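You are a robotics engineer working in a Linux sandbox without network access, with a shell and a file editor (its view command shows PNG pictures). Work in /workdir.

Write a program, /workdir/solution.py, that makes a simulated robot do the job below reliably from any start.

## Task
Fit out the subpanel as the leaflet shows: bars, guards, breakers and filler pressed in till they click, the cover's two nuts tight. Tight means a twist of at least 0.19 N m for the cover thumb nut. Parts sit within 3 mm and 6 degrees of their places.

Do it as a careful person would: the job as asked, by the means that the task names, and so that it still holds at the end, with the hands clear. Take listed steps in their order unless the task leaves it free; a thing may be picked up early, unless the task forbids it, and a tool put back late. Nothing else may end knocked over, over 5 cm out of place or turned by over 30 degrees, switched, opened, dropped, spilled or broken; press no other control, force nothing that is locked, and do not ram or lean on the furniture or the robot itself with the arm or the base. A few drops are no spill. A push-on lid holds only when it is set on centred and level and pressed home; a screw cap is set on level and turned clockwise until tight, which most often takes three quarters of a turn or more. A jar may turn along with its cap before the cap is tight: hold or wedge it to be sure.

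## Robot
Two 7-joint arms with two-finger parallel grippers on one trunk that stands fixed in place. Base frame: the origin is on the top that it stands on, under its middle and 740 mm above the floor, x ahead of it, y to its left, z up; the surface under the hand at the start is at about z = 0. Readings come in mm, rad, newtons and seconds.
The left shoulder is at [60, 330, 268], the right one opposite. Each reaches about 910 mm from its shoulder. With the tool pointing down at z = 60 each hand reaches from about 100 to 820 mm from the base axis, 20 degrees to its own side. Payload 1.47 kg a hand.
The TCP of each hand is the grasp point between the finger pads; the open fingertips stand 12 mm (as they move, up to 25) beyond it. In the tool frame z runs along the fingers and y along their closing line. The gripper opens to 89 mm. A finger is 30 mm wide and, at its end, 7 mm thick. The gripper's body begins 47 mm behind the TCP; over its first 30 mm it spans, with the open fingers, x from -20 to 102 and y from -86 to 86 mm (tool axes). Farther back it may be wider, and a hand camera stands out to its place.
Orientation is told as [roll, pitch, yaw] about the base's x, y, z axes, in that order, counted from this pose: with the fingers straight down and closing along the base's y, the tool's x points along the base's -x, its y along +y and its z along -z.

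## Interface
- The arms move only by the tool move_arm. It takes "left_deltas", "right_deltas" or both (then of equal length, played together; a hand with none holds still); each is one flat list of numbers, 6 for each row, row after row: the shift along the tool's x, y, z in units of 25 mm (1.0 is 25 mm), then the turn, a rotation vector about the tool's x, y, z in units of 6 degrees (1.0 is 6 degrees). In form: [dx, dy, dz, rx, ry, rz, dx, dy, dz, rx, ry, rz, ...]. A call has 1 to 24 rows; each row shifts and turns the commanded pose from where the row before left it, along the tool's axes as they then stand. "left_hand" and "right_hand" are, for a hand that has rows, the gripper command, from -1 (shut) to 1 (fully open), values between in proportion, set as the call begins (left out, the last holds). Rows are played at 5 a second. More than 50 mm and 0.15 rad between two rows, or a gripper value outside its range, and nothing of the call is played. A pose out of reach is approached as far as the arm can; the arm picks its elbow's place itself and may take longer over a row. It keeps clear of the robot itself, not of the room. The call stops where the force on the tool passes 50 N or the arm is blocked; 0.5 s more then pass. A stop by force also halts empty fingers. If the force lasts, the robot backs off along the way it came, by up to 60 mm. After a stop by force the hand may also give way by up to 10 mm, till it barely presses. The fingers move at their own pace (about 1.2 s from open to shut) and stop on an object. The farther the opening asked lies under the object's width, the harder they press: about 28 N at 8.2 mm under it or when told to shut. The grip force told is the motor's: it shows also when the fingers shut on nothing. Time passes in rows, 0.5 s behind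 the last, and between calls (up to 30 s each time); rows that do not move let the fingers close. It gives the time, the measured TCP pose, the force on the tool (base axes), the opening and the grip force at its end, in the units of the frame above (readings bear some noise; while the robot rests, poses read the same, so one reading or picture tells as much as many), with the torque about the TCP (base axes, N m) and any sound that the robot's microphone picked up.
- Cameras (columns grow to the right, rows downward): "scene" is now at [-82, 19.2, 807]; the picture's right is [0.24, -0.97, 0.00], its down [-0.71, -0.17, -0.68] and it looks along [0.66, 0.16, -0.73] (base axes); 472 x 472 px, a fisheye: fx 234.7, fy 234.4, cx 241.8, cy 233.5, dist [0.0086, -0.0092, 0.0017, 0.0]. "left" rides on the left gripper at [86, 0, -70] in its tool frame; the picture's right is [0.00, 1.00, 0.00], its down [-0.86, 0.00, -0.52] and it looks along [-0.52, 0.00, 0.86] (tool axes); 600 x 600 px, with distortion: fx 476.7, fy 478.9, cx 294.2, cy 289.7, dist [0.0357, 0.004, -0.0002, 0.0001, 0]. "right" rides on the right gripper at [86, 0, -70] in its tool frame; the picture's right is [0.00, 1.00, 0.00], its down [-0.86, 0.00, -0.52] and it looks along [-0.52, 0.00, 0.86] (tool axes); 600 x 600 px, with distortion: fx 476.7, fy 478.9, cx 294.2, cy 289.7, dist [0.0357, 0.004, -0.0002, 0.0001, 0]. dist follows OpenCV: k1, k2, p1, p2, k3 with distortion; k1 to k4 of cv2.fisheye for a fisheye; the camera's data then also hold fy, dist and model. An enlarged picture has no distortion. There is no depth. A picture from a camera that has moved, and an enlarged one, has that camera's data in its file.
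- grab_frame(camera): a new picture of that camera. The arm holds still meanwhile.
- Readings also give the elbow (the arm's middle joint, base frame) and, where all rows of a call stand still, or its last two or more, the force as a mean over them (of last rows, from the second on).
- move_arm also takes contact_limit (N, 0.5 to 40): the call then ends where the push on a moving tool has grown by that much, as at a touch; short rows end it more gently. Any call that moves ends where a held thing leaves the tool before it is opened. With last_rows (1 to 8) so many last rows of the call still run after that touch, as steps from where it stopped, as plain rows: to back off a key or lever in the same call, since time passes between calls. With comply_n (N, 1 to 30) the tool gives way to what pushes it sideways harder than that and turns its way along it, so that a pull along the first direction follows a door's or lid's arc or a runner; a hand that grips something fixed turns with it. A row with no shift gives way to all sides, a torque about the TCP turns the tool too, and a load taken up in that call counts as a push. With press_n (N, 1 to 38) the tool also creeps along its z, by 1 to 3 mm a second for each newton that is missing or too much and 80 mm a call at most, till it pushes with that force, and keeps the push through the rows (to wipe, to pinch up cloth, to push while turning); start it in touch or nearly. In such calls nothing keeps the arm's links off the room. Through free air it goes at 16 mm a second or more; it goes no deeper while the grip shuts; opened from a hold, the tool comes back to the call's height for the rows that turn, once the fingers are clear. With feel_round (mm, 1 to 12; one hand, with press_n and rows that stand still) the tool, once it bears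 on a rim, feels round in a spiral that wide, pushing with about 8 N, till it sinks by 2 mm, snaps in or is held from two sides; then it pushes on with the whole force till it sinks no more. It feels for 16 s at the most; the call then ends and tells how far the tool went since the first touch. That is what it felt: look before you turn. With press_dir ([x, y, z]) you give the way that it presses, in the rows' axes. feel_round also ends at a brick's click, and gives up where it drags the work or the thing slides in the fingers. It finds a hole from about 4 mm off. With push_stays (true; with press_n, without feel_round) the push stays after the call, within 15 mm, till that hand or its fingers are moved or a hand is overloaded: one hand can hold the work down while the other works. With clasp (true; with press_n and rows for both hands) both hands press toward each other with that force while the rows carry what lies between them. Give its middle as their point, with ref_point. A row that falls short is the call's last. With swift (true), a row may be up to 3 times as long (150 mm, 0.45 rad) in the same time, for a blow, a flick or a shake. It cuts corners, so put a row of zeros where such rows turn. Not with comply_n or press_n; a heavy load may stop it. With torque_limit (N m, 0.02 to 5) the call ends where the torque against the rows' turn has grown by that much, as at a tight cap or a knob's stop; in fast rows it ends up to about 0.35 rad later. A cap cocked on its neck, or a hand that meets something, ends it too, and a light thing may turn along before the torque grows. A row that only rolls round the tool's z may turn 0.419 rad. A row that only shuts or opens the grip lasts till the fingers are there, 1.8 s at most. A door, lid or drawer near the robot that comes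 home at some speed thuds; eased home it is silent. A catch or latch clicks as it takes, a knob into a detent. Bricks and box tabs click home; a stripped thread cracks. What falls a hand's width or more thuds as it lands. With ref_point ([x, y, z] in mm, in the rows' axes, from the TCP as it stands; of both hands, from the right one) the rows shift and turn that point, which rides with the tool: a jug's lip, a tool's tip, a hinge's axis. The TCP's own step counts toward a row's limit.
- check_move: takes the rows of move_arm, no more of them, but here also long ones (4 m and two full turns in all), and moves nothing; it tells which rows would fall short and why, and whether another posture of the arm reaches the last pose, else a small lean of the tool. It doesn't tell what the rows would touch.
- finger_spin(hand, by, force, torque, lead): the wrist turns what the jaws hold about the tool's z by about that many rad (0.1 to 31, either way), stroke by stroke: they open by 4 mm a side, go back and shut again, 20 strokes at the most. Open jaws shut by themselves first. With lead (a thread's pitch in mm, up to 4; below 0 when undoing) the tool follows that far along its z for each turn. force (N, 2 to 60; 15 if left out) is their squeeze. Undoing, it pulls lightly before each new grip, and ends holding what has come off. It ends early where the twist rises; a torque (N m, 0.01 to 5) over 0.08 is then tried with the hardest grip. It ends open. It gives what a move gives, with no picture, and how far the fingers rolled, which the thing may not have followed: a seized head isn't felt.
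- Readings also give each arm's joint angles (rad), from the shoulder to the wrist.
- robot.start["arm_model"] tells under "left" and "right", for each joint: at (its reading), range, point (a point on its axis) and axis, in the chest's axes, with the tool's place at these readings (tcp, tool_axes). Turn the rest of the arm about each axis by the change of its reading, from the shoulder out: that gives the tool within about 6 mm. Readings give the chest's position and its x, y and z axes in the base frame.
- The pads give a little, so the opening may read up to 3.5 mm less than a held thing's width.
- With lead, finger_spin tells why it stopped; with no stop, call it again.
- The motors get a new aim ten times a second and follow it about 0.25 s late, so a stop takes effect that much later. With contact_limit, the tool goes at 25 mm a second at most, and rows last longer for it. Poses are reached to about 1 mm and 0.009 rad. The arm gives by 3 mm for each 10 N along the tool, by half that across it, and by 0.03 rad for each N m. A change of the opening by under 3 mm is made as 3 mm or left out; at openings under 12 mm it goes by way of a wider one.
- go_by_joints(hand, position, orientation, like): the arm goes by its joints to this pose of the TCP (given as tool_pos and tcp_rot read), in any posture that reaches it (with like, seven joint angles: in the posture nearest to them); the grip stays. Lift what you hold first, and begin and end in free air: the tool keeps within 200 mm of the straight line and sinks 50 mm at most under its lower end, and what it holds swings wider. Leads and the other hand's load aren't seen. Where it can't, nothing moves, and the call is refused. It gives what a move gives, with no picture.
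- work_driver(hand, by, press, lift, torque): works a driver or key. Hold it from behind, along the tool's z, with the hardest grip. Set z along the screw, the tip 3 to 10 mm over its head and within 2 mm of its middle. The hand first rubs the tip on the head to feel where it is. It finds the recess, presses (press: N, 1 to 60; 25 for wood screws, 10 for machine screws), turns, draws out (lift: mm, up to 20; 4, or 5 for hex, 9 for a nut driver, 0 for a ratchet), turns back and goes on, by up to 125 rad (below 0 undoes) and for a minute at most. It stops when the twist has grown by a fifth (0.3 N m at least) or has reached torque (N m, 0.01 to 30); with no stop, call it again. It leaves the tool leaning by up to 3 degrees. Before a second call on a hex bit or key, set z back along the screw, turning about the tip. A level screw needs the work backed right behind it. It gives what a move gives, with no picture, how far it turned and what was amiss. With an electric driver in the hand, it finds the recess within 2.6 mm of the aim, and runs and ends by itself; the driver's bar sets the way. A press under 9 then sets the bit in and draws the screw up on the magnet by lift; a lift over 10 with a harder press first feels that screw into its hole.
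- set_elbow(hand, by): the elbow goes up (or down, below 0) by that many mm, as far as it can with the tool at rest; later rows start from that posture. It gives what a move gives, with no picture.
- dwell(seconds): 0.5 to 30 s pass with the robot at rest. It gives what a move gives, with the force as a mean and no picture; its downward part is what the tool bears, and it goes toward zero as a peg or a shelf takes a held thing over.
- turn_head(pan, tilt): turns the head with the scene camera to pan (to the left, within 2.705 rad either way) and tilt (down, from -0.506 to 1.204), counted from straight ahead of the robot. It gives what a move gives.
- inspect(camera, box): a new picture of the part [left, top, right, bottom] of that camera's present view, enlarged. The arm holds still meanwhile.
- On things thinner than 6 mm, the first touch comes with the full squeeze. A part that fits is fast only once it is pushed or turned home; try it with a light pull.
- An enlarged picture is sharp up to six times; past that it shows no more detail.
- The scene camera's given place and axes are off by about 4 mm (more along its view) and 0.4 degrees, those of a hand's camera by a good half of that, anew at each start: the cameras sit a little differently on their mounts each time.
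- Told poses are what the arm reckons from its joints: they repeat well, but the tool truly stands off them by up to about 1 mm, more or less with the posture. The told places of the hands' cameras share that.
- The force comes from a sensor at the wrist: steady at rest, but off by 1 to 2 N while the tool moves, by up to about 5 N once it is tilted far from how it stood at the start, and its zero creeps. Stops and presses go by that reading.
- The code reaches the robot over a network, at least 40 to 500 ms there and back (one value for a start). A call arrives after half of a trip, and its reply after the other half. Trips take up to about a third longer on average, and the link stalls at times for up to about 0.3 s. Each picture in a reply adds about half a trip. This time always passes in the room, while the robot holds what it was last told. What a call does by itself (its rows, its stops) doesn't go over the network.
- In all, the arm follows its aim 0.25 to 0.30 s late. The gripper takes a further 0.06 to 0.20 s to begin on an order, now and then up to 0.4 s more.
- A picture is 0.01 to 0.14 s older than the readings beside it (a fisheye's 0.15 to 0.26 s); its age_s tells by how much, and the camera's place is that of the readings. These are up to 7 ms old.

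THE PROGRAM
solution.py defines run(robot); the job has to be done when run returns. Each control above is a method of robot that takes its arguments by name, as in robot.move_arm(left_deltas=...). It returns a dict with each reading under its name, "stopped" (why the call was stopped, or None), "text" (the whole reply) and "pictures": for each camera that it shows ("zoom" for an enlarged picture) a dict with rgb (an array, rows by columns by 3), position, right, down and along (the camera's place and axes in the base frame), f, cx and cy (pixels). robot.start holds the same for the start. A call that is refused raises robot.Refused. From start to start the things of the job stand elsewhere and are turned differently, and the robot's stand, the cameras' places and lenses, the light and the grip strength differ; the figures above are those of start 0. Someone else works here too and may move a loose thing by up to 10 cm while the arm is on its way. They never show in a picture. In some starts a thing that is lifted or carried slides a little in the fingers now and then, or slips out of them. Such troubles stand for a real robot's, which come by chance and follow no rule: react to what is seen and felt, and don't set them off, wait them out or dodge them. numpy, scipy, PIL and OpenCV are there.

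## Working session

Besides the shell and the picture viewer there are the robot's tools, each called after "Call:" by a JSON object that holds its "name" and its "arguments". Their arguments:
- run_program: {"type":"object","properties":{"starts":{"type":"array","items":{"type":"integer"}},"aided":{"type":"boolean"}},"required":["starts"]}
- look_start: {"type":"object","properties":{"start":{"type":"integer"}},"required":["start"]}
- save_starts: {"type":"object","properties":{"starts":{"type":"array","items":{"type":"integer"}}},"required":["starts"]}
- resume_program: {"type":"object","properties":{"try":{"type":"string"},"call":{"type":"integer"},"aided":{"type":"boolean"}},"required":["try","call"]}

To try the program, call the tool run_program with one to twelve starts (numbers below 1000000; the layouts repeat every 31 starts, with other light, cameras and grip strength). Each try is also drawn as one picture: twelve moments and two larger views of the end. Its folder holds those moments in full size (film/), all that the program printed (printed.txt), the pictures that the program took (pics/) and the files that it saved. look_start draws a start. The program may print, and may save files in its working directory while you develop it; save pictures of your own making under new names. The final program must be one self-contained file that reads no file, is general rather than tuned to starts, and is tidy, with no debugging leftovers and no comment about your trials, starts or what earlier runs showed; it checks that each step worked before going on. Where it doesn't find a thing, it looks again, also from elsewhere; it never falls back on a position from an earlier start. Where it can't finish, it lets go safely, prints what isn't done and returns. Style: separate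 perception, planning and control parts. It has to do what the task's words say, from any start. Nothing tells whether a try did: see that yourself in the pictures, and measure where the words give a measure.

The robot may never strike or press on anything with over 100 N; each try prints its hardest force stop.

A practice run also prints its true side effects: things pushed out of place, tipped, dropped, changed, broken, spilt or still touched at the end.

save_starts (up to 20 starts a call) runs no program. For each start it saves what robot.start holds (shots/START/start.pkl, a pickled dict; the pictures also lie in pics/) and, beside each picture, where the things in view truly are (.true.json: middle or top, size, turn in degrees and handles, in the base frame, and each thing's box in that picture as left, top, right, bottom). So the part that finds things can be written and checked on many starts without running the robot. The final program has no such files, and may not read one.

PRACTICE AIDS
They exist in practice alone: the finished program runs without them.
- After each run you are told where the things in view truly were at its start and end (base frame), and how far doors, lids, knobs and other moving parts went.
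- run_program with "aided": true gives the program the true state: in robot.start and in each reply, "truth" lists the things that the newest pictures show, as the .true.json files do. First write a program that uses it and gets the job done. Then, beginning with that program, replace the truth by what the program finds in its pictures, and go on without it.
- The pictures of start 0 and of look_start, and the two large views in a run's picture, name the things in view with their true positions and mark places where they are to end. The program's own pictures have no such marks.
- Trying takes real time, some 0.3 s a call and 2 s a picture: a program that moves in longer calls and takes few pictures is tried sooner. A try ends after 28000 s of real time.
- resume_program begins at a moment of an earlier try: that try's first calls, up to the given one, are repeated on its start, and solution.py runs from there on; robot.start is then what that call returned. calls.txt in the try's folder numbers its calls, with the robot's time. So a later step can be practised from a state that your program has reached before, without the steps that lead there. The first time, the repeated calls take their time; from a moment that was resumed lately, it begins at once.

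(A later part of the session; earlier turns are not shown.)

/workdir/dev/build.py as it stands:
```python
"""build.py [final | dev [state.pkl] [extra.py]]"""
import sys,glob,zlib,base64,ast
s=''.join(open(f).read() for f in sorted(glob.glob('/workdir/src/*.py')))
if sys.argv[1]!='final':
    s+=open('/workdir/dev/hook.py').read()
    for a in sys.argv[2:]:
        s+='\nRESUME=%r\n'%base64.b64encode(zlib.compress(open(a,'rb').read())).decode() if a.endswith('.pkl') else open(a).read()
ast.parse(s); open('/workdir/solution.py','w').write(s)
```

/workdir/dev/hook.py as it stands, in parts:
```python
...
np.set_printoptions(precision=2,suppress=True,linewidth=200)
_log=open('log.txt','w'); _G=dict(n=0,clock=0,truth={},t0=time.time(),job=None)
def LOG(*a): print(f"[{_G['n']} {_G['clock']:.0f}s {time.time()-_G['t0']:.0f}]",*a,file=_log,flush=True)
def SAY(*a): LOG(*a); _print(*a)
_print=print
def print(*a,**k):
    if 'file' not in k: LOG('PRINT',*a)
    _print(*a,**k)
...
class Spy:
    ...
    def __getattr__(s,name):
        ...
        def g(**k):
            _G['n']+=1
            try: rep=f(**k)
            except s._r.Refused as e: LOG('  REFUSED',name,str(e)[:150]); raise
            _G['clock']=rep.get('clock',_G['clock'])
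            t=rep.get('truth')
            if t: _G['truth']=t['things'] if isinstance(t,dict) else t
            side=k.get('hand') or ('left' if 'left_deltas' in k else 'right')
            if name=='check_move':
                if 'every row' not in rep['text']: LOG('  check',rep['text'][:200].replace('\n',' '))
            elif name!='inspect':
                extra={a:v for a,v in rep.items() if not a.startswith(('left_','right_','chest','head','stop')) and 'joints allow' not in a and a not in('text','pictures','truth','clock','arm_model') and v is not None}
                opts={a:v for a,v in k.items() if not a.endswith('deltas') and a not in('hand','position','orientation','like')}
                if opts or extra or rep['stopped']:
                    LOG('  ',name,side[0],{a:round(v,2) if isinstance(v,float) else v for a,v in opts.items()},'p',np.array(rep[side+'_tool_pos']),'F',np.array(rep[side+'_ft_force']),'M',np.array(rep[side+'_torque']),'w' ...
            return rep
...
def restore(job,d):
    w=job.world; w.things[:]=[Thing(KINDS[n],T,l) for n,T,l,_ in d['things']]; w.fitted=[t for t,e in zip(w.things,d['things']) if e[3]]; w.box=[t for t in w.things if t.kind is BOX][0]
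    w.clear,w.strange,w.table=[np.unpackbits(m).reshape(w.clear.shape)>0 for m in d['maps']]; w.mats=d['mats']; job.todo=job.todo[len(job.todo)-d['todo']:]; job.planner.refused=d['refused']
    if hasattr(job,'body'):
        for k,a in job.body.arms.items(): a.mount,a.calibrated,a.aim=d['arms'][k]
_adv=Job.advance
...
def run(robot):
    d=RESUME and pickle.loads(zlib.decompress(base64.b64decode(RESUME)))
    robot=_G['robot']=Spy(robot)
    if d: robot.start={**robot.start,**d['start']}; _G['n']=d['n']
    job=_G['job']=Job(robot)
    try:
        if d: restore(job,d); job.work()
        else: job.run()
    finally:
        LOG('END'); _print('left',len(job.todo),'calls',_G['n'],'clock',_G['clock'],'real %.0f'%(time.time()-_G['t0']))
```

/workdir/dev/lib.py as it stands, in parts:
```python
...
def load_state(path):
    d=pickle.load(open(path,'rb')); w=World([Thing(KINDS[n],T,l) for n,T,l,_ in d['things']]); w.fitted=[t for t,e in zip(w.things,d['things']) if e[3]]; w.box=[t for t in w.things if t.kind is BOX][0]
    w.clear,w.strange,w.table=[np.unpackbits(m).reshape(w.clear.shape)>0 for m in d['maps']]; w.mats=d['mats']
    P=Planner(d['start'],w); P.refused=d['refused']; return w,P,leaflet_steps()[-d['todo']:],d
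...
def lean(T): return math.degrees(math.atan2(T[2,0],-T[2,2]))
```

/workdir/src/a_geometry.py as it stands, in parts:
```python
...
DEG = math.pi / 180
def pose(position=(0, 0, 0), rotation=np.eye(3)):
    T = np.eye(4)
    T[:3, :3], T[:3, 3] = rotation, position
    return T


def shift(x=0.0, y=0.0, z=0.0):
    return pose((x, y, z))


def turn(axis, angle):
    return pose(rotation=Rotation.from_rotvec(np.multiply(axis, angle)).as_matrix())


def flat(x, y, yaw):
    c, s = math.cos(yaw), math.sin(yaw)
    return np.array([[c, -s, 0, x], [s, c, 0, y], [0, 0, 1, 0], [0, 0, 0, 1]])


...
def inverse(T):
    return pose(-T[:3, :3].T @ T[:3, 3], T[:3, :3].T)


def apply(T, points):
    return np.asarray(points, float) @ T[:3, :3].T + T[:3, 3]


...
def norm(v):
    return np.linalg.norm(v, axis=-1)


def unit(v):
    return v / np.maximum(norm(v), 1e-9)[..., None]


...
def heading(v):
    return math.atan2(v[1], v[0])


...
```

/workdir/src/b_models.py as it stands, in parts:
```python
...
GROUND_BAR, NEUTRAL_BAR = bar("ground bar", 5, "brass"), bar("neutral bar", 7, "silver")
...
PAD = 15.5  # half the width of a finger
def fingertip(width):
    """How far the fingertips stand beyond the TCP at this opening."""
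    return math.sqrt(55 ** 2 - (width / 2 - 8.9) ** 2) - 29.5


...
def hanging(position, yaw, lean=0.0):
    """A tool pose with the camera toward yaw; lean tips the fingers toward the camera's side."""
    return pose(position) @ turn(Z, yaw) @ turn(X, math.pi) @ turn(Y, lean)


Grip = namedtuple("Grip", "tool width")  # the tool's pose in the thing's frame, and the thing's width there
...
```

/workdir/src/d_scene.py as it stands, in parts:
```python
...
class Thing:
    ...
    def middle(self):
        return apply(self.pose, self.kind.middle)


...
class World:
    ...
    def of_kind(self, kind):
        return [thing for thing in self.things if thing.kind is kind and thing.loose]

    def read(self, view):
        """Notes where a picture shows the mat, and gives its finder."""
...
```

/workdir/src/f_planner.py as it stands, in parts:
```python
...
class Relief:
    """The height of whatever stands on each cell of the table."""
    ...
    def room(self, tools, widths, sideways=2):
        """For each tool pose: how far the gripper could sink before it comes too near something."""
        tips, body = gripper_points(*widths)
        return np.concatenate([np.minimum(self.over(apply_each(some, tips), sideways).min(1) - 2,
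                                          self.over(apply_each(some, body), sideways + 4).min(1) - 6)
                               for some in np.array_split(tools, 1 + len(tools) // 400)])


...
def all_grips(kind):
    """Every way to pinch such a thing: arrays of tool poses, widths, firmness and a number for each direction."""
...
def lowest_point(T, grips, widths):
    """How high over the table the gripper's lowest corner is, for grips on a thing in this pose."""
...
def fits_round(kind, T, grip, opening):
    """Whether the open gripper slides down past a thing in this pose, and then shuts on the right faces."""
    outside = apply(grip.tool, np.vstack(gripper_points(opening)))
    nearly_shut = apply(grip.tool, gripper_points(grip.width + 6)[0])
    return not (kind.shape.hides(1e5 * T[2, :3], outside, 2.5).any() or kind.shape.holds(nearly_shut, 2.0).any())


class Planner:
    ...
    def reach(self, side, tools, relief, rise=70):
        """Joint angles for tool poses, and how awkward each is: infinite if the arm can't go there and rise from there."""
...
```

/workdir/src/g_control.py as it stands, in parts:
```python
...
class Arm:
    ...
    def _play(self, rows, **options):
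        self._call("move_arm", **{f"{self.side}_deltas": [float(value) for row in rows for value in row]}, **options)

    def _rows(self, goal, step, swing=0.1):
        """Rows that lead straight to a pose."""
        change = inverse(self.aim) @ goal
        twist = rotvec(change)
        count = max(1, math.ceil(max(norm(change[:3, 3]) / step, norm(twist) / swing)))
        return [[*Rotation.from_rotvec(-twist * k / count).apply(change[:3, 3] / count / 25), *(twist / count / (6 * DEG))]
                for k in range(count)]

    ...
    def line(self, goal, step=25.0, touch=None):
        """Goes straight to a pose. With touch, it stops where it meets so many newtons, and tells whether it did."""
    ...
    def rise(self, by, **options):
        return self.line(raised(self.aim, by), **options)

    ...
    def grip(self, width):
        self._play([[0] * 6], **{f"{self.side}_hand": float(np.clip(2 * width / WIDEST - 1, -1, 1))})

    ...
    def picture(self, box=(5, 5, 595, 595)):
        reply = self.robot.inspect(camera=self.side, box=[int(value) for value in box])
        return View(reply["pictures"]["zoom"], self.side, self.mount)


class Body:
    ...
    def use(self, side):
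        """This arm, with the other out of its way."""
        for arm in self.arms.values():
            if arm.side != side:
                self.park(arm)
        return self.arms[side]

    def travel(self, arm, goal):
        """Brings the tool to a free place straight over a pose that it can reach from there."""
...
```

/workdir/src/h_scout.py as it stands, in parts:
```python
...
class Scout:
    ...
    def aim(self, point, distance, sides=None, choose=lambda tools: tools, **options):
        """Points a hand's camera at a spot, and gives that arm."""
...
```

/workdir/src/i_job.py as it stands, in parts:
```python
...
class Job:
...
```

View /tmp/m.png

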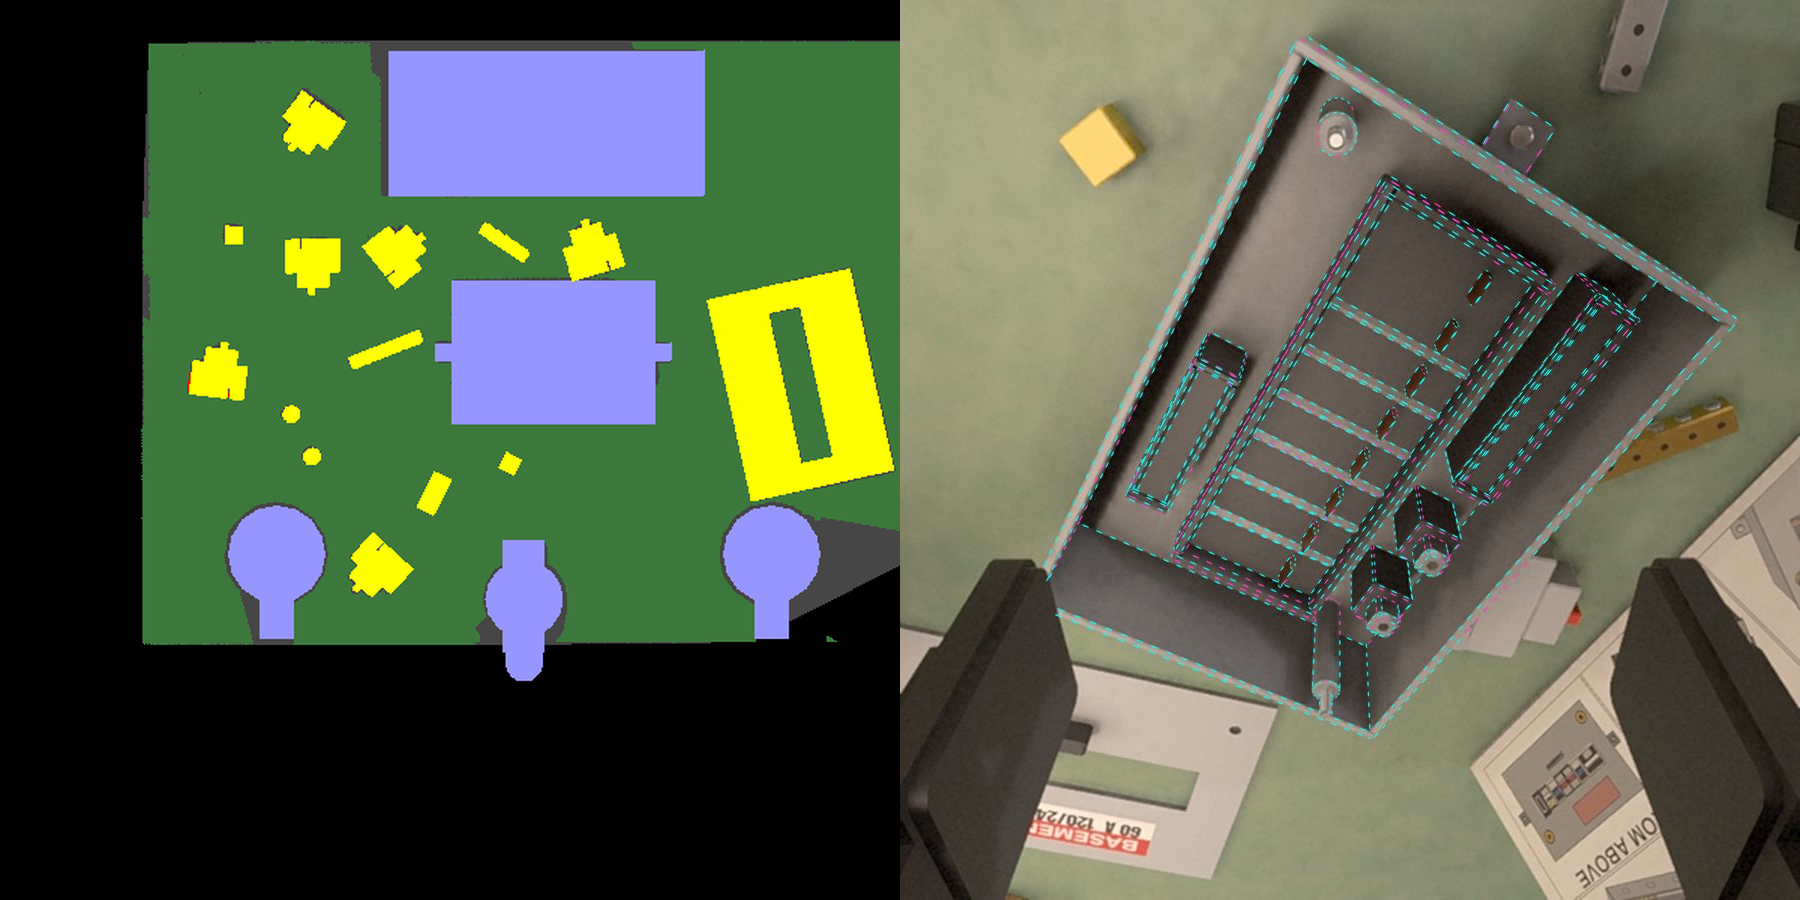

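```bash
cd /workdir; python3 - <<'E'
p='dev/hook.py'; s=open(p).read()
s=s.replace("            try: rep=f(**k)\n","            t0=time.time()\n            try: rep=f(**k)\n")
s=s.replace("            _G['clock']=rep.get","            e=_G.setdefault('T',{}).setdefault(name,[0,0]); e[0]+=1; e[1]+=time.time()-t0\n            _G['clock']=rep.get")
s=s.replace("LOG('END');","LOG('END',{k:(v[0],round(v[1]/v[0],1)) for k,v in _G['T'].items()},'cpu %.0f'%time.process_time());")
s=s.replace("a.mount,a.calibrated,a.aim=d['arms'][k]","a.mount,a.calibrated,aim=d['arms'][k]; a.aim=aim if norm(aim[:3,3]-a.tool[:3,3])<3 else a.tool")
open(p,'w').write(s)
E
cat > dev/exp5.py <<'E'
def roll(job,th,d=3.0,pre=1.0,end=70,tilt=0,narrow=False):
    kind=th.kind; arm=job.body.use('left'); T=th.pose
    u=-T[:3,2]; u=unit(u*[1,1,0]); corners=apply(T,kind.shape.corners); H=corners[:,2].max()
    mid=th.middle*[1,1,0]; pivot=mid+u*((corners-mid)@u).max()
    F=flat(*pivot[:2],heading(u))
    if kind.radius>52 and 'bar' not in kind.name or 'breaker' in kind.name: d+=2.5
    best=None
    for yaw in ((0,math.pi) if narrow else (math.pi/2,-math.pi/2)):
        half=PAD if narrow else 7
        G=turn(Y,tilt*DEG)@hanging((half,0,fingertip(0)),yaw)
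        q,c=job.planner.reach('left',F@shift(-d,0,H)@G,Relief(job.world,th))
        if best is None or c[0]<best[0]: best=c[0],G
    G=best[1]; at=lambda a,z: F@shift(a,0,z)@G
    job.body.travel(arm,at(-d,H)); arm.grip(0); arm.line(at(-d,H+8))
    hit=arm.line(at(-d,H-5),1.5,touch=2.5); z0=(inverse(F)@arm.aim@inverse(G))[2,3]; LOG('touch',hit,z0-H)
    rho=math.hypot(H,d); a0=-math.atan2(d,H)
    for a in np.linspace(a0,end*DEG,9):
        arm.line(at((rho-pre)*math.sin(a),(rho-pre)*math.cos(a)+z0-H),2); LOG('   a %.0f'%(a/DEG),F[:3,:3].T@arm.force)
    arm.line(at(rho+8,(rho-pre)*math.cos(a)+z0-H),2); arm.rise(110)
    arm.grip(89); arm.picture()
    SAY(kind.name,d,pre,end,tilt,narrow,'->',[(o['name'],o['centre'],o['tilt'],o['yaw']) for o in _G['truth'] if norm(np.array(o['centre'][:2])-th.middle[:2])<70])
    th.pose=F@turn(Y,math.pi/2)@inverse(F)@T
def work(job):
    w=job.world
    near=lambda x,y: min(w.things,key=lambda t:norm(t.middle[:2]-(x,y)))
    for a in job.body.arms.values(): a.rise(420-a.aim[2,3])
    for at,k in (((334,186),{}),((476,26),dict(pre=2)),((308,407),dict(pre=2.5,end=78,tilt=20)),((444,282),dict(pre=2.5,end=78,tilt=20,narrow=True)),((627,287),dict(pre=3,end=78,tilt=0,narrow=True))):
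        try: roll(job,near(*at),**k)
        except Setback as e: SAY(at,e)
Job.work=work
E
python3 dev/build.py dev runs/016_start3/s0073.pkl dev/exp5.py
```

```text
(no output)
```

Call:
{"name": "run_program", "arguments": {"starts": [3], "aided": true}}

```text
start 3: the program ran to its end; ended at 137 s after 80 calls; force stops 0; side effects: subpanel leaflet is still touched; picture: runs/017_start3/film.png
truly, at the start (base frame, mm): subpanel cover middle [287.0, -370.0, 11.0], turned -168.0 degrees; neutral bar middle [334.0, 186.0, 7.0], turned -69.0 degrees; ground bar middle [476.0, 26.0, 7.0], turned -124.0 degrees; lug guard middle [183.0, 19.0, 10.0], turned 153.0 degrees; lug guard middle [487.0, 386.0, 10.0], turned 178.0 degrees; main breaker middle [466.0, 164.0, 25.0], turned -29.0 degrees; blue-handled breaker middle [444.0, 282.0, 12.0], turned -156.0 degrees; red-handled breaker middle [308.0, 407.0, 12.0], turned 15.0 degrees; red-handled breaker middle [470.0, -89.0, 12.0], turned 97.0 degrees; blue-handled breaker middle [39.0, 200.0, 12.0], turned 161.0 degrees; ground fault breaker middle [627.0, 287.0, 12.0], turned 167.0 degrees; filler plate middle [144.0, 121.0, 9.0], turned 64.0 degrees; subpanel leaflet middle [634.0, -20.0, 133.0], turned -90.0 degrees
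truly, at the end (base frame, mm): subpanel cover middle [287.0, -370.0, 11.0], turned -168.0 degrees; neutral bar middle [335.0, 186.0, 7.0], turned -69.0 degrees; ground bar middle [478.0, 25.0, 7.0], turned -124.0 degrees; lug guard middle [183.0, 19.0, 10.0], turned 153.0 degrees; lug guard middle [487.0, 386.0, 10.0], turned 178.0 degrees; main breaker middle [466.0, 164.0, 25.0], turned -29.0 degrees; blue-handled breaker middle [445.0, 282.0, 12.0], turned -156.0 degrees; red-handled breaker middle [308.0, 407.0, 12.0], turned 15.0 degrees; red-handled breaker middle [470.0, -89.0, 12.0], turned 97.0 degrees; blue-handled breaker middle [39.0, 200.0, 12.0], turned 161.0 degrees; ground fault breaker middle [630.0, 284.0, 12.0], turned 168.0 degrees; filler plate middle [144.0, 121.0, 9.0], turned 64.0 degrees; subpanel leaflet middle [623.0, -18.0, 133.0], turned -88.0 degrees; air fill valve middle [238.0, -650.0, 21.0], turned -90.0 degrees; valve dust cap middle [238.0, -580.0, 8.0], turned -90.0 degrees; pipe stopper middle [320.0, -660.0, 26.0], turned -90.0 degrees
neutral bar 3.0 1.0 70 0 False -> [('neutral bar', [335.0, 186.0, 7.0], 90, -69.0)]
ground bar 3.0 2 70 0 False -> [('ground bar', [478.0, 25.0, 7.0], 90, -124.0)]
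(308, 407) there is no route
blue breaker 5.5 2.5 78 20 True -> [('blue-handled breaker', [445.0, 282.0, 12.0], 90, -156.0)]
ground fault breaker 5.5 3 78 0 True -> [('ground fault breaker', [630.0, 284.0, 12.0], 90, 168.0)]
left 14 calls 153 clock 136.4 real 356
```

```bash
cd /workdir; cut -c1-200 runs/017_start3/log.txt | head -90
```

```text
[82 22s 53]    move_arm l {'left_hand': -1.0} p [344.  189.   66.9] F [0.  0.1 0.1] M [-0.02  0.    0.  ] w 0.0  
[84 25s 63]    move_arm l {'contact_limit': 2.5} p [343.8 188.9  37.6] F [-0.1  0.1  0.4] M [0.   0.03 0.  ] w 0.0  stopped in row 8 (left hand): the force on the tool changed by as much as was asked;
[84 25s 63] touch True -0.1751324272912349
[85 26s 65]    a -13 [-0.5   0.63  2.7 ]
[86 28s 68]    a -3 [-0.22 -1.1   2.5 ]
[87 29s 73]    a 8 [ 0.04  0.09 -0.2 ]
[88 30s 76]    a 18 [ 0.09 -0.04  0.  ]
[89 31s 79]    a 29 [-0.02  0.22 -0.1 ]
[90 33s 83]    a 39 [ 0.13  0.06 -0.1 ]
[91 34s 85]    a 49 [-0.09  0.04  0.  ]
[92 35s 89]    a 60 [-0.07 -0.19 -0.2 ]
[93 36s 92]    a 70 [-0.02  0.22  0.2 ]
[96 42s 107]    move_arm l {'left_hand': 1.0} p [366.2 198.1 138.9] F [-0.1  0.  -0.2] M [ 0.   -0.01 -0.01] w 88.8  
[97 42s 109] neutral bar 3.0 1.0 70 0 False -> [('neutral bar', [335.0, 186.0, 7.0], 90, -69.0)]
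[100 52s 132]    move_arm l {'left_hand': -1.0} p [465.6  33.3  99. ] F [-0.1  0.1  0.1] M [-0.02 -0.01 -0.01] w 0.0  
[102 56s 142]    move_arm l {'contact_limit': 2.5} p [465.2  33.5  32.9] F [-0.1  0.1 -0.1] M [-0.02 -0.02  0.  ] w 0.0  
[102 56s 142] touch False -4.9999999999999964
[103 57s 146]    a -13 [0.08 0.06 0.1 ]
[104 59s 150]    a -3 [-1.14 -0.28  0.2 ]
[105 60s 153]    a 8 [-1.   -0.31  0.9 ]
[106 61s 156]    a 18 [-2.3  -0.35  2.3 ]
[107 62s 160]    a 29 [-3.3  -0.66  3.4 ]
[108 64s 164]    a 39 [-4.85 -0.5   5.6 ]
[109 65s 167]    a 49 [-6.12 -0.76  6.5 ]
[110 66s 170]    a 60 [-7.18 -0.63  7.6 ]
[111 67s 173]    a 70 [-6.87 -0.54 10.6 ]
[114 73s 190]    move_arm l {'left_hand': 1.0} p [445.4  47.1 134. ] F [ 0.1  0.1 -0.1] M [-0.01  0.02  0.  ] w 88.8  
[115 73s 192] ground bar 3.0 2 70 0 False -> [('ground bar', [478.0, 25.0, 7.0], 90, -124.0)]
[115 73s 193] (308, 407) there is no route
[120 85s 219]    move_arm l {'left_hand': -1.0} p [497.3 283.4 142.2] F [-0.4  0.3 -0.2] M [-0.06 -0.03  0.02] w 0.0  
[122 89s 230]    move_arm l {'contact_limit': 2.5} p [497.7 283.2  43.5] F [-0.2  0.6  0. ] M [-0.09 -0.01  0.03] w 0.0  stopped in row 7 (left hand): the force on the tool changed by as much as was a
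[122 89s 230] touch True 1.5203031006286132
[123 90s 234]    a -13 [-1.28  0.63  4.3 ]
[124 91s 239]    a -2 [-0.39  0.51 -0.5 ]
[125 93s 243]    a 10 [-0.59  0.32 -0.4 ]
[126 94s 246]    a 21 [-0.49  0.51 -0.3 ]
[127 96s 249]    a 33 [-0.29  0.51 -0.5 ]
[128 97s 253]    a 44 [-0.29  0.31 -0.3 ]
[129 98s 257]    a 55 [-0.29  0.41 -0.3 ]
[130 100s 260]    a 67 [-0.8   0.12  0.7 ]
[131 101s 263]    a 78 [-6.19  0.36 10.4 ]
[134 107s 277]    move_arm l {'left_hand': 1.0} p [535.1 284.5 133.1] F [-0.4  0.4 -0.4] M [-0.08 -0.02  0.02] w 88.8  
[135 107s 280] blue breaker 5.5 2.5 78 20 True -> [('blue-handled breaker', [445.0, 282.0, 12.0], 90, -156.0)]
[138 113s 293]    move_arm l {'left_hand': -1.0} p [664.6 261.1 142.6] F [-0.1  0.4 -0.1] M [-0.07 -0.01  0.  ] w 0.0  
[140 118s 304]    move_arm l {'contact_limit': 2.5} p [664.7 261.2  48.8] F [0.  0.1 0.7] M [-0.01  0.03  0.  ] w 0.0  stopped in row 9 (left hand): the force on the tool changed by as much as was ask
[140 118s 304] touch True 0.024867572708750174
[141 119s 308]    a -13 [-1.55 -0.76  5.  ]
[142 120s 312]    a -2 [-0.94 -0.07  5.  ]
[143 122s 317]    a 10 [-0.4   0.21  3.2 ]
[144 123s 320]    a 21 [0.57 0.41 3.3 ]
[145 125s 324]    a 33 [1.07 0.41 2.4 ]
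[146 126s 328]    a 44 [0.48 0.35 0.9 ]
[147 127s 332]    a 55 [-0.06  0.08  0.2 ]
[148 129s 336]    a 67 [0.  0.  0.3]
[149 130s 339]    a 78 [ 0.02  0.14 -0.1 ]
[152 136s 354]    move_arm l {'left_hand': 1.0} p [695.  239.  138.8] F [ 0.4  0.2 -0.4] M [0.   0.   0.02] w 88.8  
[153 136s 356] ground fault breaker 5.5 3 78 0 True -> [('ground fault breaker', [630.0, 284.0, 12.0], 90, 168.0)]
[153 136s 356] END {'move_arm': (63, 4.2), 'go_by_joints': (9, 7.9), 'check_move': (4, 1.0), 'inspect': (4, 2.2)} cpu 9
```

View /workdir/runs/017_start3/film.png

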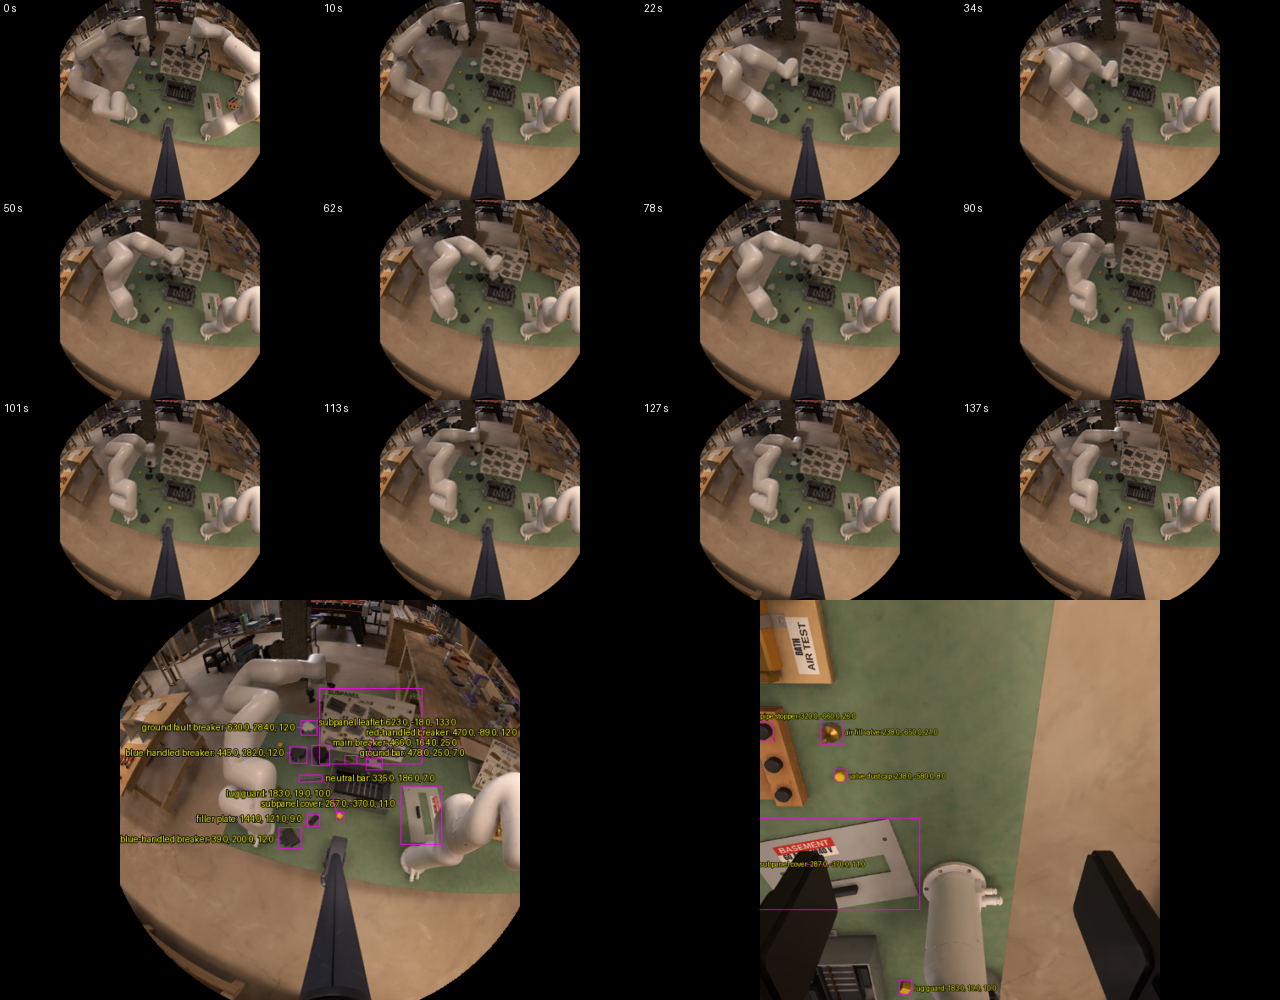

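```bash
cd /workdir; cat > dev/exp5.py <<'E'
def roll(job,th,d=3.0,pre=1.0,end=70,tilt=0,narrow=False):
    kind=th.kind; arm=job.body.use('left'); T=th.pose
    u=-T[:3,2]; u=unit(u*[1,1,0]); corners=apply(T,kind.shape.corners); H=corners[:,2].max()
    mid=th.middle*[1,1,0]; pivot=mid+u*((corners-mid)@u).max()
    F=flat(*pivot[:2],heading(u)); P=apply(inverse(F),corners); c=np.array([-d,0,H]); path=[]
    for k in range(0,end+1,2):
        low=P[np.lexsort((-P[:,0],P[:,2].round(3)))[0]]*[1,0,1]; al=min(math.atan2(*(c-low)[::2]),35*DEG)
        if k%8==0 or k>=end-1: path.append(c-pre*np.array([math.sin(al),0,math.cos(al)]))
        M=pose(low)@turn(Y,2*DEG)@pose(-low); P=apply(M,P); c=apply(M,c); dz=P[:,2].min(); P[:,2]-=dz; c[2]-=dz
    best=None
    for yaw in ((0,math.pi) if narrow else (math.pi/2,-math.pi/2)):
        G=turn(Y,tilt*DEG)@hanging((PAD if narrow else 7,0,fingertip(0)),yaw)
        q,cost=job.planner.reach('left',F@shift(-d,0,H)@G,Relief(job.world,th))
        if best is None or cost[0]<best[0]: best=cost[0],G
    G=best[1]; at=lambda a,z: F@shift(a,0,z)@G
    job.body.travel(arm,at(-d,H)); arm.grip(0); arm.line(at(-d,H+5))
    hit=arm.line(at(-d,H-4),1.5,touch=2.5); z0=(inverse(F)@arm.aim@inverse(G))[2,3]; LOG('touch',hit,z0-H)
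    path=[path[0]]+path+[path[-1]+[4,0,1],path[-1]+[10,0,3]]
    for part in (path[:4],path[4:7],path[7:10],path[10:]):
        rows=[]
        for p in part: goal=at(p[0],p[2]+z0-H); rows+=arm._rows(goal,30); arm.aim=goal
        arm._play(rows); LOG('   ',p,F[:3,:3].T@arm.force)
    arm.rise(110); arm.picture()
    SAY(kind.name,d,pre,end,tilt,narrow,'%.1f'%(z0-H),'->',[(o['centre'],o['tilt']) for o in _G['truth'] if norm(np.array(o['centre'][:2])-th.middle[:2])<70])
    th.pose=F@turn(Y,math.pi/2)@inverse(F)@T
def work(job):
    w=job.world
    near=lambda x,y: min(w.things,key=lambda t:norm(t.middle[:2]-(x,y)))
    rng=np.random.default_rng(); r=lambda *a: a[rng.integers(len(a))]
    for at,k in (((334,186),dict(d=r(5,6,7),pre=2,end=72,narrow=r(True,False))),((476,26),dict(d=r(5.5,7),pre=r(2,3),end=72)),((444,282),dict(d=r(8,10),pre=r(3,5),end=80,tilt=r(0,15),narrow=True)),((308,407),dict(d=r(8,10),pre=r(3,5),end=80,narrow=True))):
        try: roll(job,near(*at),**k)
        except Setback as e: SAY(at,e)
Job.work=work
E
python3 dev/build.py dev runs/016_start3/s0073.pkl dev/exp5.py
```

```text
(no output)
```

Call:
{"name": "run_program", "arguments": {"starts": [3,34,65], "aided": true}}

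```text
start 3: the program ran to its end; ended at 90 s after 50 calls; force stops 0; side effects: none; picture: runs/018_start3/film.png
truly, at the start (base frame, mm): subpanel cover middle [287.0, -370.0, 11.0], turned -168.0 degrees; neutral bar middle [334.0, 186.0, 7.0], turned -69.0 degrees; ground bar middle [476.0, 26.0, 7.0], turned -124.0 degrees; lug guard middle [183.0, 19.0, 10.0], turned 153.0 degrees; lug guard middle [487.0, 386.0, 10.0], turned 178.0 degrees; main breaker middle [466.0, 164.0, 25.0], turned -29.0 degrees; blue-handled breaker middle [444.0, 282.0, 12.0], turned -156.0 degrees; red-handled breaker middle [308.0, 407.0, 12.0], turned 15.0 degrees; red-handled breaker middle [470.0, -89.0, 12.0], turned 97.0 degrees; blue-handled breaker middle [39.0, 200.0, 12.0], turned 161.0 degrees; ground fault breaker middle [627.0, 287.0, 12.0], turned 167.0 degrees; filler plate middle [144.0, 121.0, 9.0], turned 64.0 degrees; subpanel leaflet middle [634.0, -20.0, 133.0], turned -90.0 degrees
truly, at the end (base frame, mm): subpanel cover middle [287.0, -370.0, 11.0], turned -168.0 degrees; neutral bar middle [333.0, 186.0, 7.0], turned -71.0 degrees; ground bar middle [476.0, 26.0, 7.0], turned -124.0 degrees; lug guard middle [183.0, 19.0, 10.0], turned 153.0 degrees; lug guard middle [487.0, 386.0, 10.0], turned 178.0 degrees; main breaker middle [466.0, 164.0, 25.0], turned -29.0 degrees; blue-handled breaker middle [441.0, 282.0, 12.0], turned -156.0 degrees; red-handled breaker middle [291.0, 409.0, 12.0], turned 16.0 degrees; red-handled breaker middle [470.0, -89.0, 12.0], turned 97.0 degrees; blue-handled breaker middle [39.0, 200.0, 12.0], turned 161.0 degrees; ground fault breaker middle [627.0, 287.0, 12.0], turned 167.0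 degrees; filler plate middle [144.0, 121.0, 9.0], turned 64.0 degrees; air fill valve middle [238.0, -650.0, 21.0], turned -90.0 degrees; valve dust cap middle [238.0, -580.0, 8.0], turned -90.0 degrees; pipe stopper middle [320.0, -660.0, 26.0], turned -90.0 degrees
neutral bar 6 2 72 0 False -0.5 -> [([333.0, 186.0, 7.0], 90)]
ground bar 7 2 72 0 False -0.3 -> [([476.0, 26.0, 7.0], 90)]
blue breaker 10 5 80 15 True 2.3 -> [([441.0, 282.0, 12.0], 90)]
(308, 407) a move fell short: 
left 14 calls 123 clock 89.5 real 214

start 34: the program ran to its end; ended at 85 s after 50 calls; force stops 0; side effects: none; picture: runs/018_start34/film.png
truly, at the start (base frame, mm): subpanel cover middle [287.0, -370.0, 11.0], turned -168.0 degrees; neutral bar middle [334.0, 186.0, 7.0], turned -69.0 degrees; ground bar middle [476.0, 26.0, 7.0], turned -124.0 degrees; lug guard middle [183.0, 19.0, 10.0], turned 153.0 degrees; lug guard middle [487.0, 386.0, 10.0], turned 178.0 degrees; main breaker middle [466.0, 164.0, 25.0], turned -29.0 degrees; blue-handled breaker middle [444.0, 282.0, 12.0], turned -156.0 degrees; red-handled breaker middle [308.0, 407.0, 12.0], turned 15.0 degrees; red-handled breaker middle [470.0, -89.0, 12.0], turned 98.0 degrees; blue-handled breaker middle [39.0, 201.0, 12.0], turned 161.0 degrees; ground fault breaker middle [627.0, 288.0, 12.0], turned 167.0 degrees; filler plate middle [144.0, 121.0, 9.0], turned 64.0 degrees; subpanel leaflet middle [634.0, -20.0, 133.0], turned -90.0 degrees
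truly, at the end (base frame, mm): subpanel cover middle [287.0, -370.0, 11.0], turned -168.0 degrees; neutral bar middle [355.0, 193.0, 7.0], turned -69.0 degrees; ground bar middle [480.0, 24.0, 7.0], turned -124.0 degrees; lug guard middle [183.0, 19.0, 10.0], turned 153.0 degrees; lug guard middle [487.0, 386.0, 10.0], turned 178.0 degrees; main breaker middle [466.0, 164.0, 25.0], turned -29.0 degrees; blue-handled breaker middle [445.0, 282.0, 12.0], turned -154.0 degrees; red-handled breaker middle [294.0, 410.0, 12.0], turned 15.0 degrees; red-handled breaker middle [470.0, -89.0, 12.0], turned 98.0 degrees; blue-handled breaker middle [39.0, 201.0, 12.0], turned 161.0 degrees; ground fault breaker middle [627.0, 288.0, 12.0], turned 167.0 degrees; filler plate middle [144.0, 121.0, 9.0], turned 64.0 degrees; air fill valve middle [238.0, -650.0, 21.0], turned -90.0 degrees; valve dust cap middle [238.0, -580.0, 8.0], turned -90.0 degrees; pipe stopper middle [320.0, -660.0, 26.0], turned -90.0 degrees
neutral bar 7 2 72 0 True -0.2 -> [([355.0, 193.0, 7.0], 90)]
ground bar 5.5 3 72 0 False -0.3 -> [([480.0, 24.0, 7.0], 90)]
blue breaker 8 3 80 15 True 1.8 -> [([445.0, 282.0, 12.0], 90)]
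(308, 407) a move fell short: 
left 14 calls 123 clock 84.9 real 208

start 65: the program ran to its end; ended at 82 s after 49 calls; force stops 0; side effects: none; picture: runs/018_start65/film.png
truly, at the start (base frame, mm): subpanel cover middle [287.0, -370.0, 11.0], turned -168.0 degrees; neutral bar middle [334.0, 186.0, 7.0], turned -69.0 degrees; ground bar middle [476.0, 26.0, 7.0], turned -124.0 degrees; lug guard middle [183.0, 19.0, 10.0], turned 153.0 degrees; lug guard middle [487.0, 386.0, 10.0], turned 178.0 degrees; main breaker middle [466.0, 164.0, 25.0], turned -29.0 degrees; blue-handled breaker middle [444.0, 282.0, 12.0], turned -156.0 degrees; red-handled breaker middle [308.0, 407.0, 12.0], turned 15.0 degrees; red-handled breaker middle [470.0, -89.0, 12.0], turned 97.0 degrees; blue-handled breaker middle [39.0, 200.0, 12.0], turned 161.0 degrees; ground fault breaker middle [627.0, 287.0, 12.0], turned 167.0 degrees; filler plate middle [144.0, 121.0, 9.0], turned 64.0 degrees; cover thumb nut middle [250.0, 312.0, 7.0], turned -10.0 degrees; subpanel leaflet middle [634.0, -20.0, 133.0], turned -90.0 degrees
truly, at the end (base frame, mm): subpanel cover middle [287.0, -370.0, 11.0], turned -168.0 degrees; neutral bar middle [333.0, 186.0, 7.0], turned -69.0 degrees; ground bar middle [477.0, 25.0, 7.0], turned -124.0 degrees; lug guard middle [183.0, 19.0, 10.0], turned 153.0 degrees; lug guard middle [487.0, 386.0, 10.0], turned 178.0 degrees; main breaker middle [466.0, 164.0, 25.0], turned -29.0 degrees; blue-handled breaker middle [444.0, 282.0, 12.0], turned -157.0 degrees; red-handled breaker middle [288.0, 408.0, 12.0], turned 15.0 degrees; red-handled breaker middle [470.0, -89.0, 12.0], turned 97.0 degrees; blue-handled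 breaker middle [39.0, 200.0, 12.0], turned 161.0 degrees; ground fault breaker middle [627.0, 287.0, 12.0], turned 167.0 degrees; filler plate middle [144.0, 121.0, 9.0], turned 64.0 degrees; cover thumb nut middle [192.0, 283.0, 7.0], turned 35.0 degrees; cover thumb nut middle [250.0, 312.0, 7.0], turned -10.0 degrees; air fill valve middle [238.0, -650.0, 21.0], turned -90.0 degrees; valve dust cap middle [238.0, -580.0, 8.0], turned -90.0 degrees
neutral bar 6 2 72 0 False -0.5 -> [([333.0, 186.0, 7.0], 90)]
ground bar 7 2 72 0 False -0.5 -> [([477.0, 25.0, 7.0], 90)]
blue breaker 8 3 80 0 True -0.1 -> [([444.0, 282.0, 12.0], 90)]
(308, 407) a move fell short: 
left 14 calls 122 clock 81.9 real 200
```

```bash
cd /workdir; for s in 3 34 65; do grep -v move_arm runs/018_start$s/log.txt | cut -c1-160; done
```

```text
[82 22s 48] touch True -0.47513242729123917
[83 24s 52]     [-2.08  0.   11.83] [-0.47  1.26  5.4 ]
[84 26s 56]     [ 2.8   0.   11.16] [0.98 0.58 3.6 ]
[85 27s 60]     [7.33 0.   8.93] [-0.28  0.11  0.  ]
[86 28s 63]     [18.72  0.   10.71] [-0.15  0.17  0.  ]
[88 30s 69] neutral bar 6 2 72 0 False -0.5 -> [([333.0, 186.0, 7.0], 90)]
[93 42s 93] touch True -0.2751324272912363
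[94 44s 97]     [-2.91  0.   12.11] [0.22 0.03 2.4 ]
[95 45s 101]     [ 2.16  0.   11.76] [ 0.58 -0.33  0.9 ]
[96 47s 105]     [6.94 0.   9.79] [0. 0. 0.]
[97 48s 108]     [18.41  0.   11.67] [-4.73 -1.39  1.1 ]
[99 50s 115] ground bar 7 2 72 0 False -0.3 -> [([476.0, 26.0, 7.0], 90)]
[106 62s 143] touch True 2.2807549378366936
[107 64s 149]     [-2.98  0.   20.14] [-1.3   0.03  5.3 ]
[108 65s 153]     [ 5.26  0.   18.59] [0.91 0.18 4.5 ]
[109 66s 157]     [13.15  0.   14.4 ] [-0.19  0.21 -0.5 ]
[110 68s 160]     [27.66  0.   12.52] [-0.19  0.21 -0.4 ]
[112 70s 167] blue breaker 10 5 80 15 True 2.3 -> [([441.0, 282.0, 12.0], 90)]
[118 82s 194] touch True -0.17513242729124556
[119 84s 199]     [-3.02  0.   22.14] [-1.23  0.14  3.6 ]
[120 85s 202]     [ 6.03  0.   20.44] [-2.4   1.41  7.8 ]
[121 86s 206]     [14.3   0.   16.04] [-2.26  1.12  8.4 ]
[122 88s 209]     [28.81  0.   14.16] [-2.4   1.41  8.4 ]
[123 90s 214] (308, 407) a move fell short: 
[82 20s 44] touch True -0.1751324272912349
[83 22s 48]     [-2.91  0.   12.11] [-1.23  0.16  2.8 ]
[84 23s 52]     [ 2.16  0.   11.76] [-1.75 -0.06  2.7 ]
[85 24s 57]     [6.94 0.   9.79] [-3.14 -0.05  8.1 ]
[86 26s 61]     [18.41  0.   11.67] [-1.74 -0.6   3.7 ]
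[88 28s 68] neutral bar 7 2 72 0 True -0.2 -> [([355.0, 193.0, 7.0], 90)]
[93 38s 89] touch True -0.2751324272912363
[94 40s 92]     [-1.63  0.   10.68] [ 0.36 -0.36  0.6 ]
[95 41s 96]     [2.75 0.   9.94] [0.44 0.06 0.6 ]
[96 42s 99]     [6.97 0.   7.66] [-0.8  -0.78  2.4 ]
[97 44s 102]     [18.3   0.    9.42] [-7.78 -1.88  2.6 ]
[99 46s 109] ground bar 5.5 3 72 0 False -0.3 -> [([480.0, 24.0, 7.0], 90)]
[106 58s 137] touch True 1.7807549378366936
[107 59s 142]     [-1.33  0.   21.59] [-0.31 -0.19  4.  ]
[108 61s 146]     [ 7.35  0.   19.25] [0.6  0.08 3.4 ]
[109 62s 150]     [15.17  0.   14.25] [-0.19  0.31  0.5 ]
[110 64s 154]     [29.16  0.   12.19] [-0.5   0.01  0.2 ]
[112 66s 161] blue breaker 8 3 80 15 True 1.8 -> [([445.0, 282.0, 12.0], 90)]
[118 78s 189] touch True 0.5248675727087502
[119 79s 193]     [-3.02  0.   22.14] [-1.09 -0.95  3.7 ]
[120 81s 197]     [ 6.03  0.   20.44] [-2.08 -0.27  5.9 ]
[121 82s 201]     [14.3   0.   16.04] [-2.09 -0.97  7.5 ]
[122 83s 204]     [28.81  0.   14.16] [-2.3 -0.9  7.5]
[123 85s 208] (308, 407) a move fell short: 
[82 21s 45] touch True -0.47513242729123917
[83 23s 49]     [-2.08  0.   11.83] [-0.19  1.15  3.8 ]
[84 24s 53]     [ 2.8   0.   11.16] [0.96 1.34 3.8 ]
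[85 26s 57]     [7.33 0.   8.93] [0.17 0.15 0.2 ]
[86 27s 60]     [18.72  0.   10.71] [-0.04 -0.09  0.1 ]
[88 29s 66] neutral bar 6 2 72 0 False -0.5 -> [([333.0, 186.0, 7.0], 90)]
[93 40s 89] touch True -0.47513242729123917
[94 42s 93]     [-2.91  0.   12.11] [-0.53  0.61  2.7 ]
[95 43s 98]     [ 2.16  0.   11.76] [0.08 0.06 0.1 ]
[96 44s 101]     [6.94 0.   9.79] [ 0.14 -0.03  0.3 ]
[97 46s 104]     [18.41  0.   11.67] [-4.96 -1.42  1.6 ]
[99 47s 110] ground bar 7 2 72 0 False -0.5 -> [([477.0, 25.0, 7.0], 90)]
[105 57s 134] touch True -0.07513242729124414
[106 59s 139]     [-1.33  0.   21.59] [-1.89  0.45  4.7 ]
[107 60s 143]     [ 7.35  0.   19.25] [-0.88  0.62  9.4 ]
[108 62s 147]     [15.17  0.   14.25] [0.41 0.19 0.2 ]
[109 63s 151]     [29.16  0.   12.19] [0.31 0.19 0.  ]
[111 65s 157] blue breaker 8 3 80 0 True -0.1 -> [([444.0, 282.0, 12.0], 90)]
[117 75s 182] touch True 0.024867572708750174
[118 77s 187]     [-2.98  0.   20.14] [-2.71  0.66  8.2 ]
[119 78s 190]     [ 5.26  0.   18.59] [-0.27  2.08 14.4 ]
[120 79s 193]     [13.15  0.   14.4 ] [ 1.46  0.39 14.4 ]
[121 80s 195]     [27.66  0.   12.52] [ 1.28  0.26 14.4 ]
[122 82s 200] (308, 407) a move fell short: 
```

```bash
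cd /workdir; cat > /tmp/v.py <<'E'
import sys; sys.path.insert(0,'/workdir/dev')
from lib import *
w,P,steps,d=load_state('/workdir/runs/016_start3/s0073.pkl')
th=w.of_kind(GROUND_BAR)[0]; relief=Relief(w,th); kind=th.kind; T=th.pose; rest=kind.rests[2]
tools, widths, firmness, family = all_grips(kind)
at_pick, at_rest = T[2] @ tools, rest[2] @ tools
keep = np.nonzero((at_pick[:, 2] < 0.01) & (at_rest[:, 2] < 0.01) & (np.abs(at_pick[:, 1]) < 0.6) & (np.abs(at_rest[:, 1]) < 0.1))[0]
print(len(keep))
spare = np.minimum(*(lowest_point(P, tools[keep], widths[keep]) for P in (T, rest)))
keep=keep[spare>2.5]; print(len(keep))
for n in np.unique(family[keep]):
    k=keep[family[keep]==n]; r=relief.room(T@tools[k],(16,30),4); k2=k[r>0]
    g=[Grip(tools[j].astype(float),16) for j in k2[:5]]
    print(n,len(k),round(lean(T@tools[k[0]])),round(lean(rest@tools[k[0]])),len(k2),[(fits_round(kind,T,a,30),fits_round(kind,rest,a,30)) for a in g], [P.reach('left',T@a.tool,relief)[1] for a in g[:1]])
print(rest)
E
python3 /tmp/v.py
```

```text
11048
260
246 20 67 -23 0 [] []
248 18 60 -30 0 [] []
250 19 52 -38 0 [] []
252 14 45 -45 0 [] []
254 7 38 -52 0 [] []
255 23 -38 52 0 [] []
257 24 -30 60 0 [] []
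259 37 -23 67 0 [] []
261 34 -15 75 0 [] []
263 36 -7 83 0 [] []
265 28 0 90 0 [] []
[[ 0.    0.   -1.    8.45]
 [ 0.    1.    0.    0.  ]
 [ 1.    0.    0.   36.  ]
 [ 0.    0.    0.    1.  ]]
```

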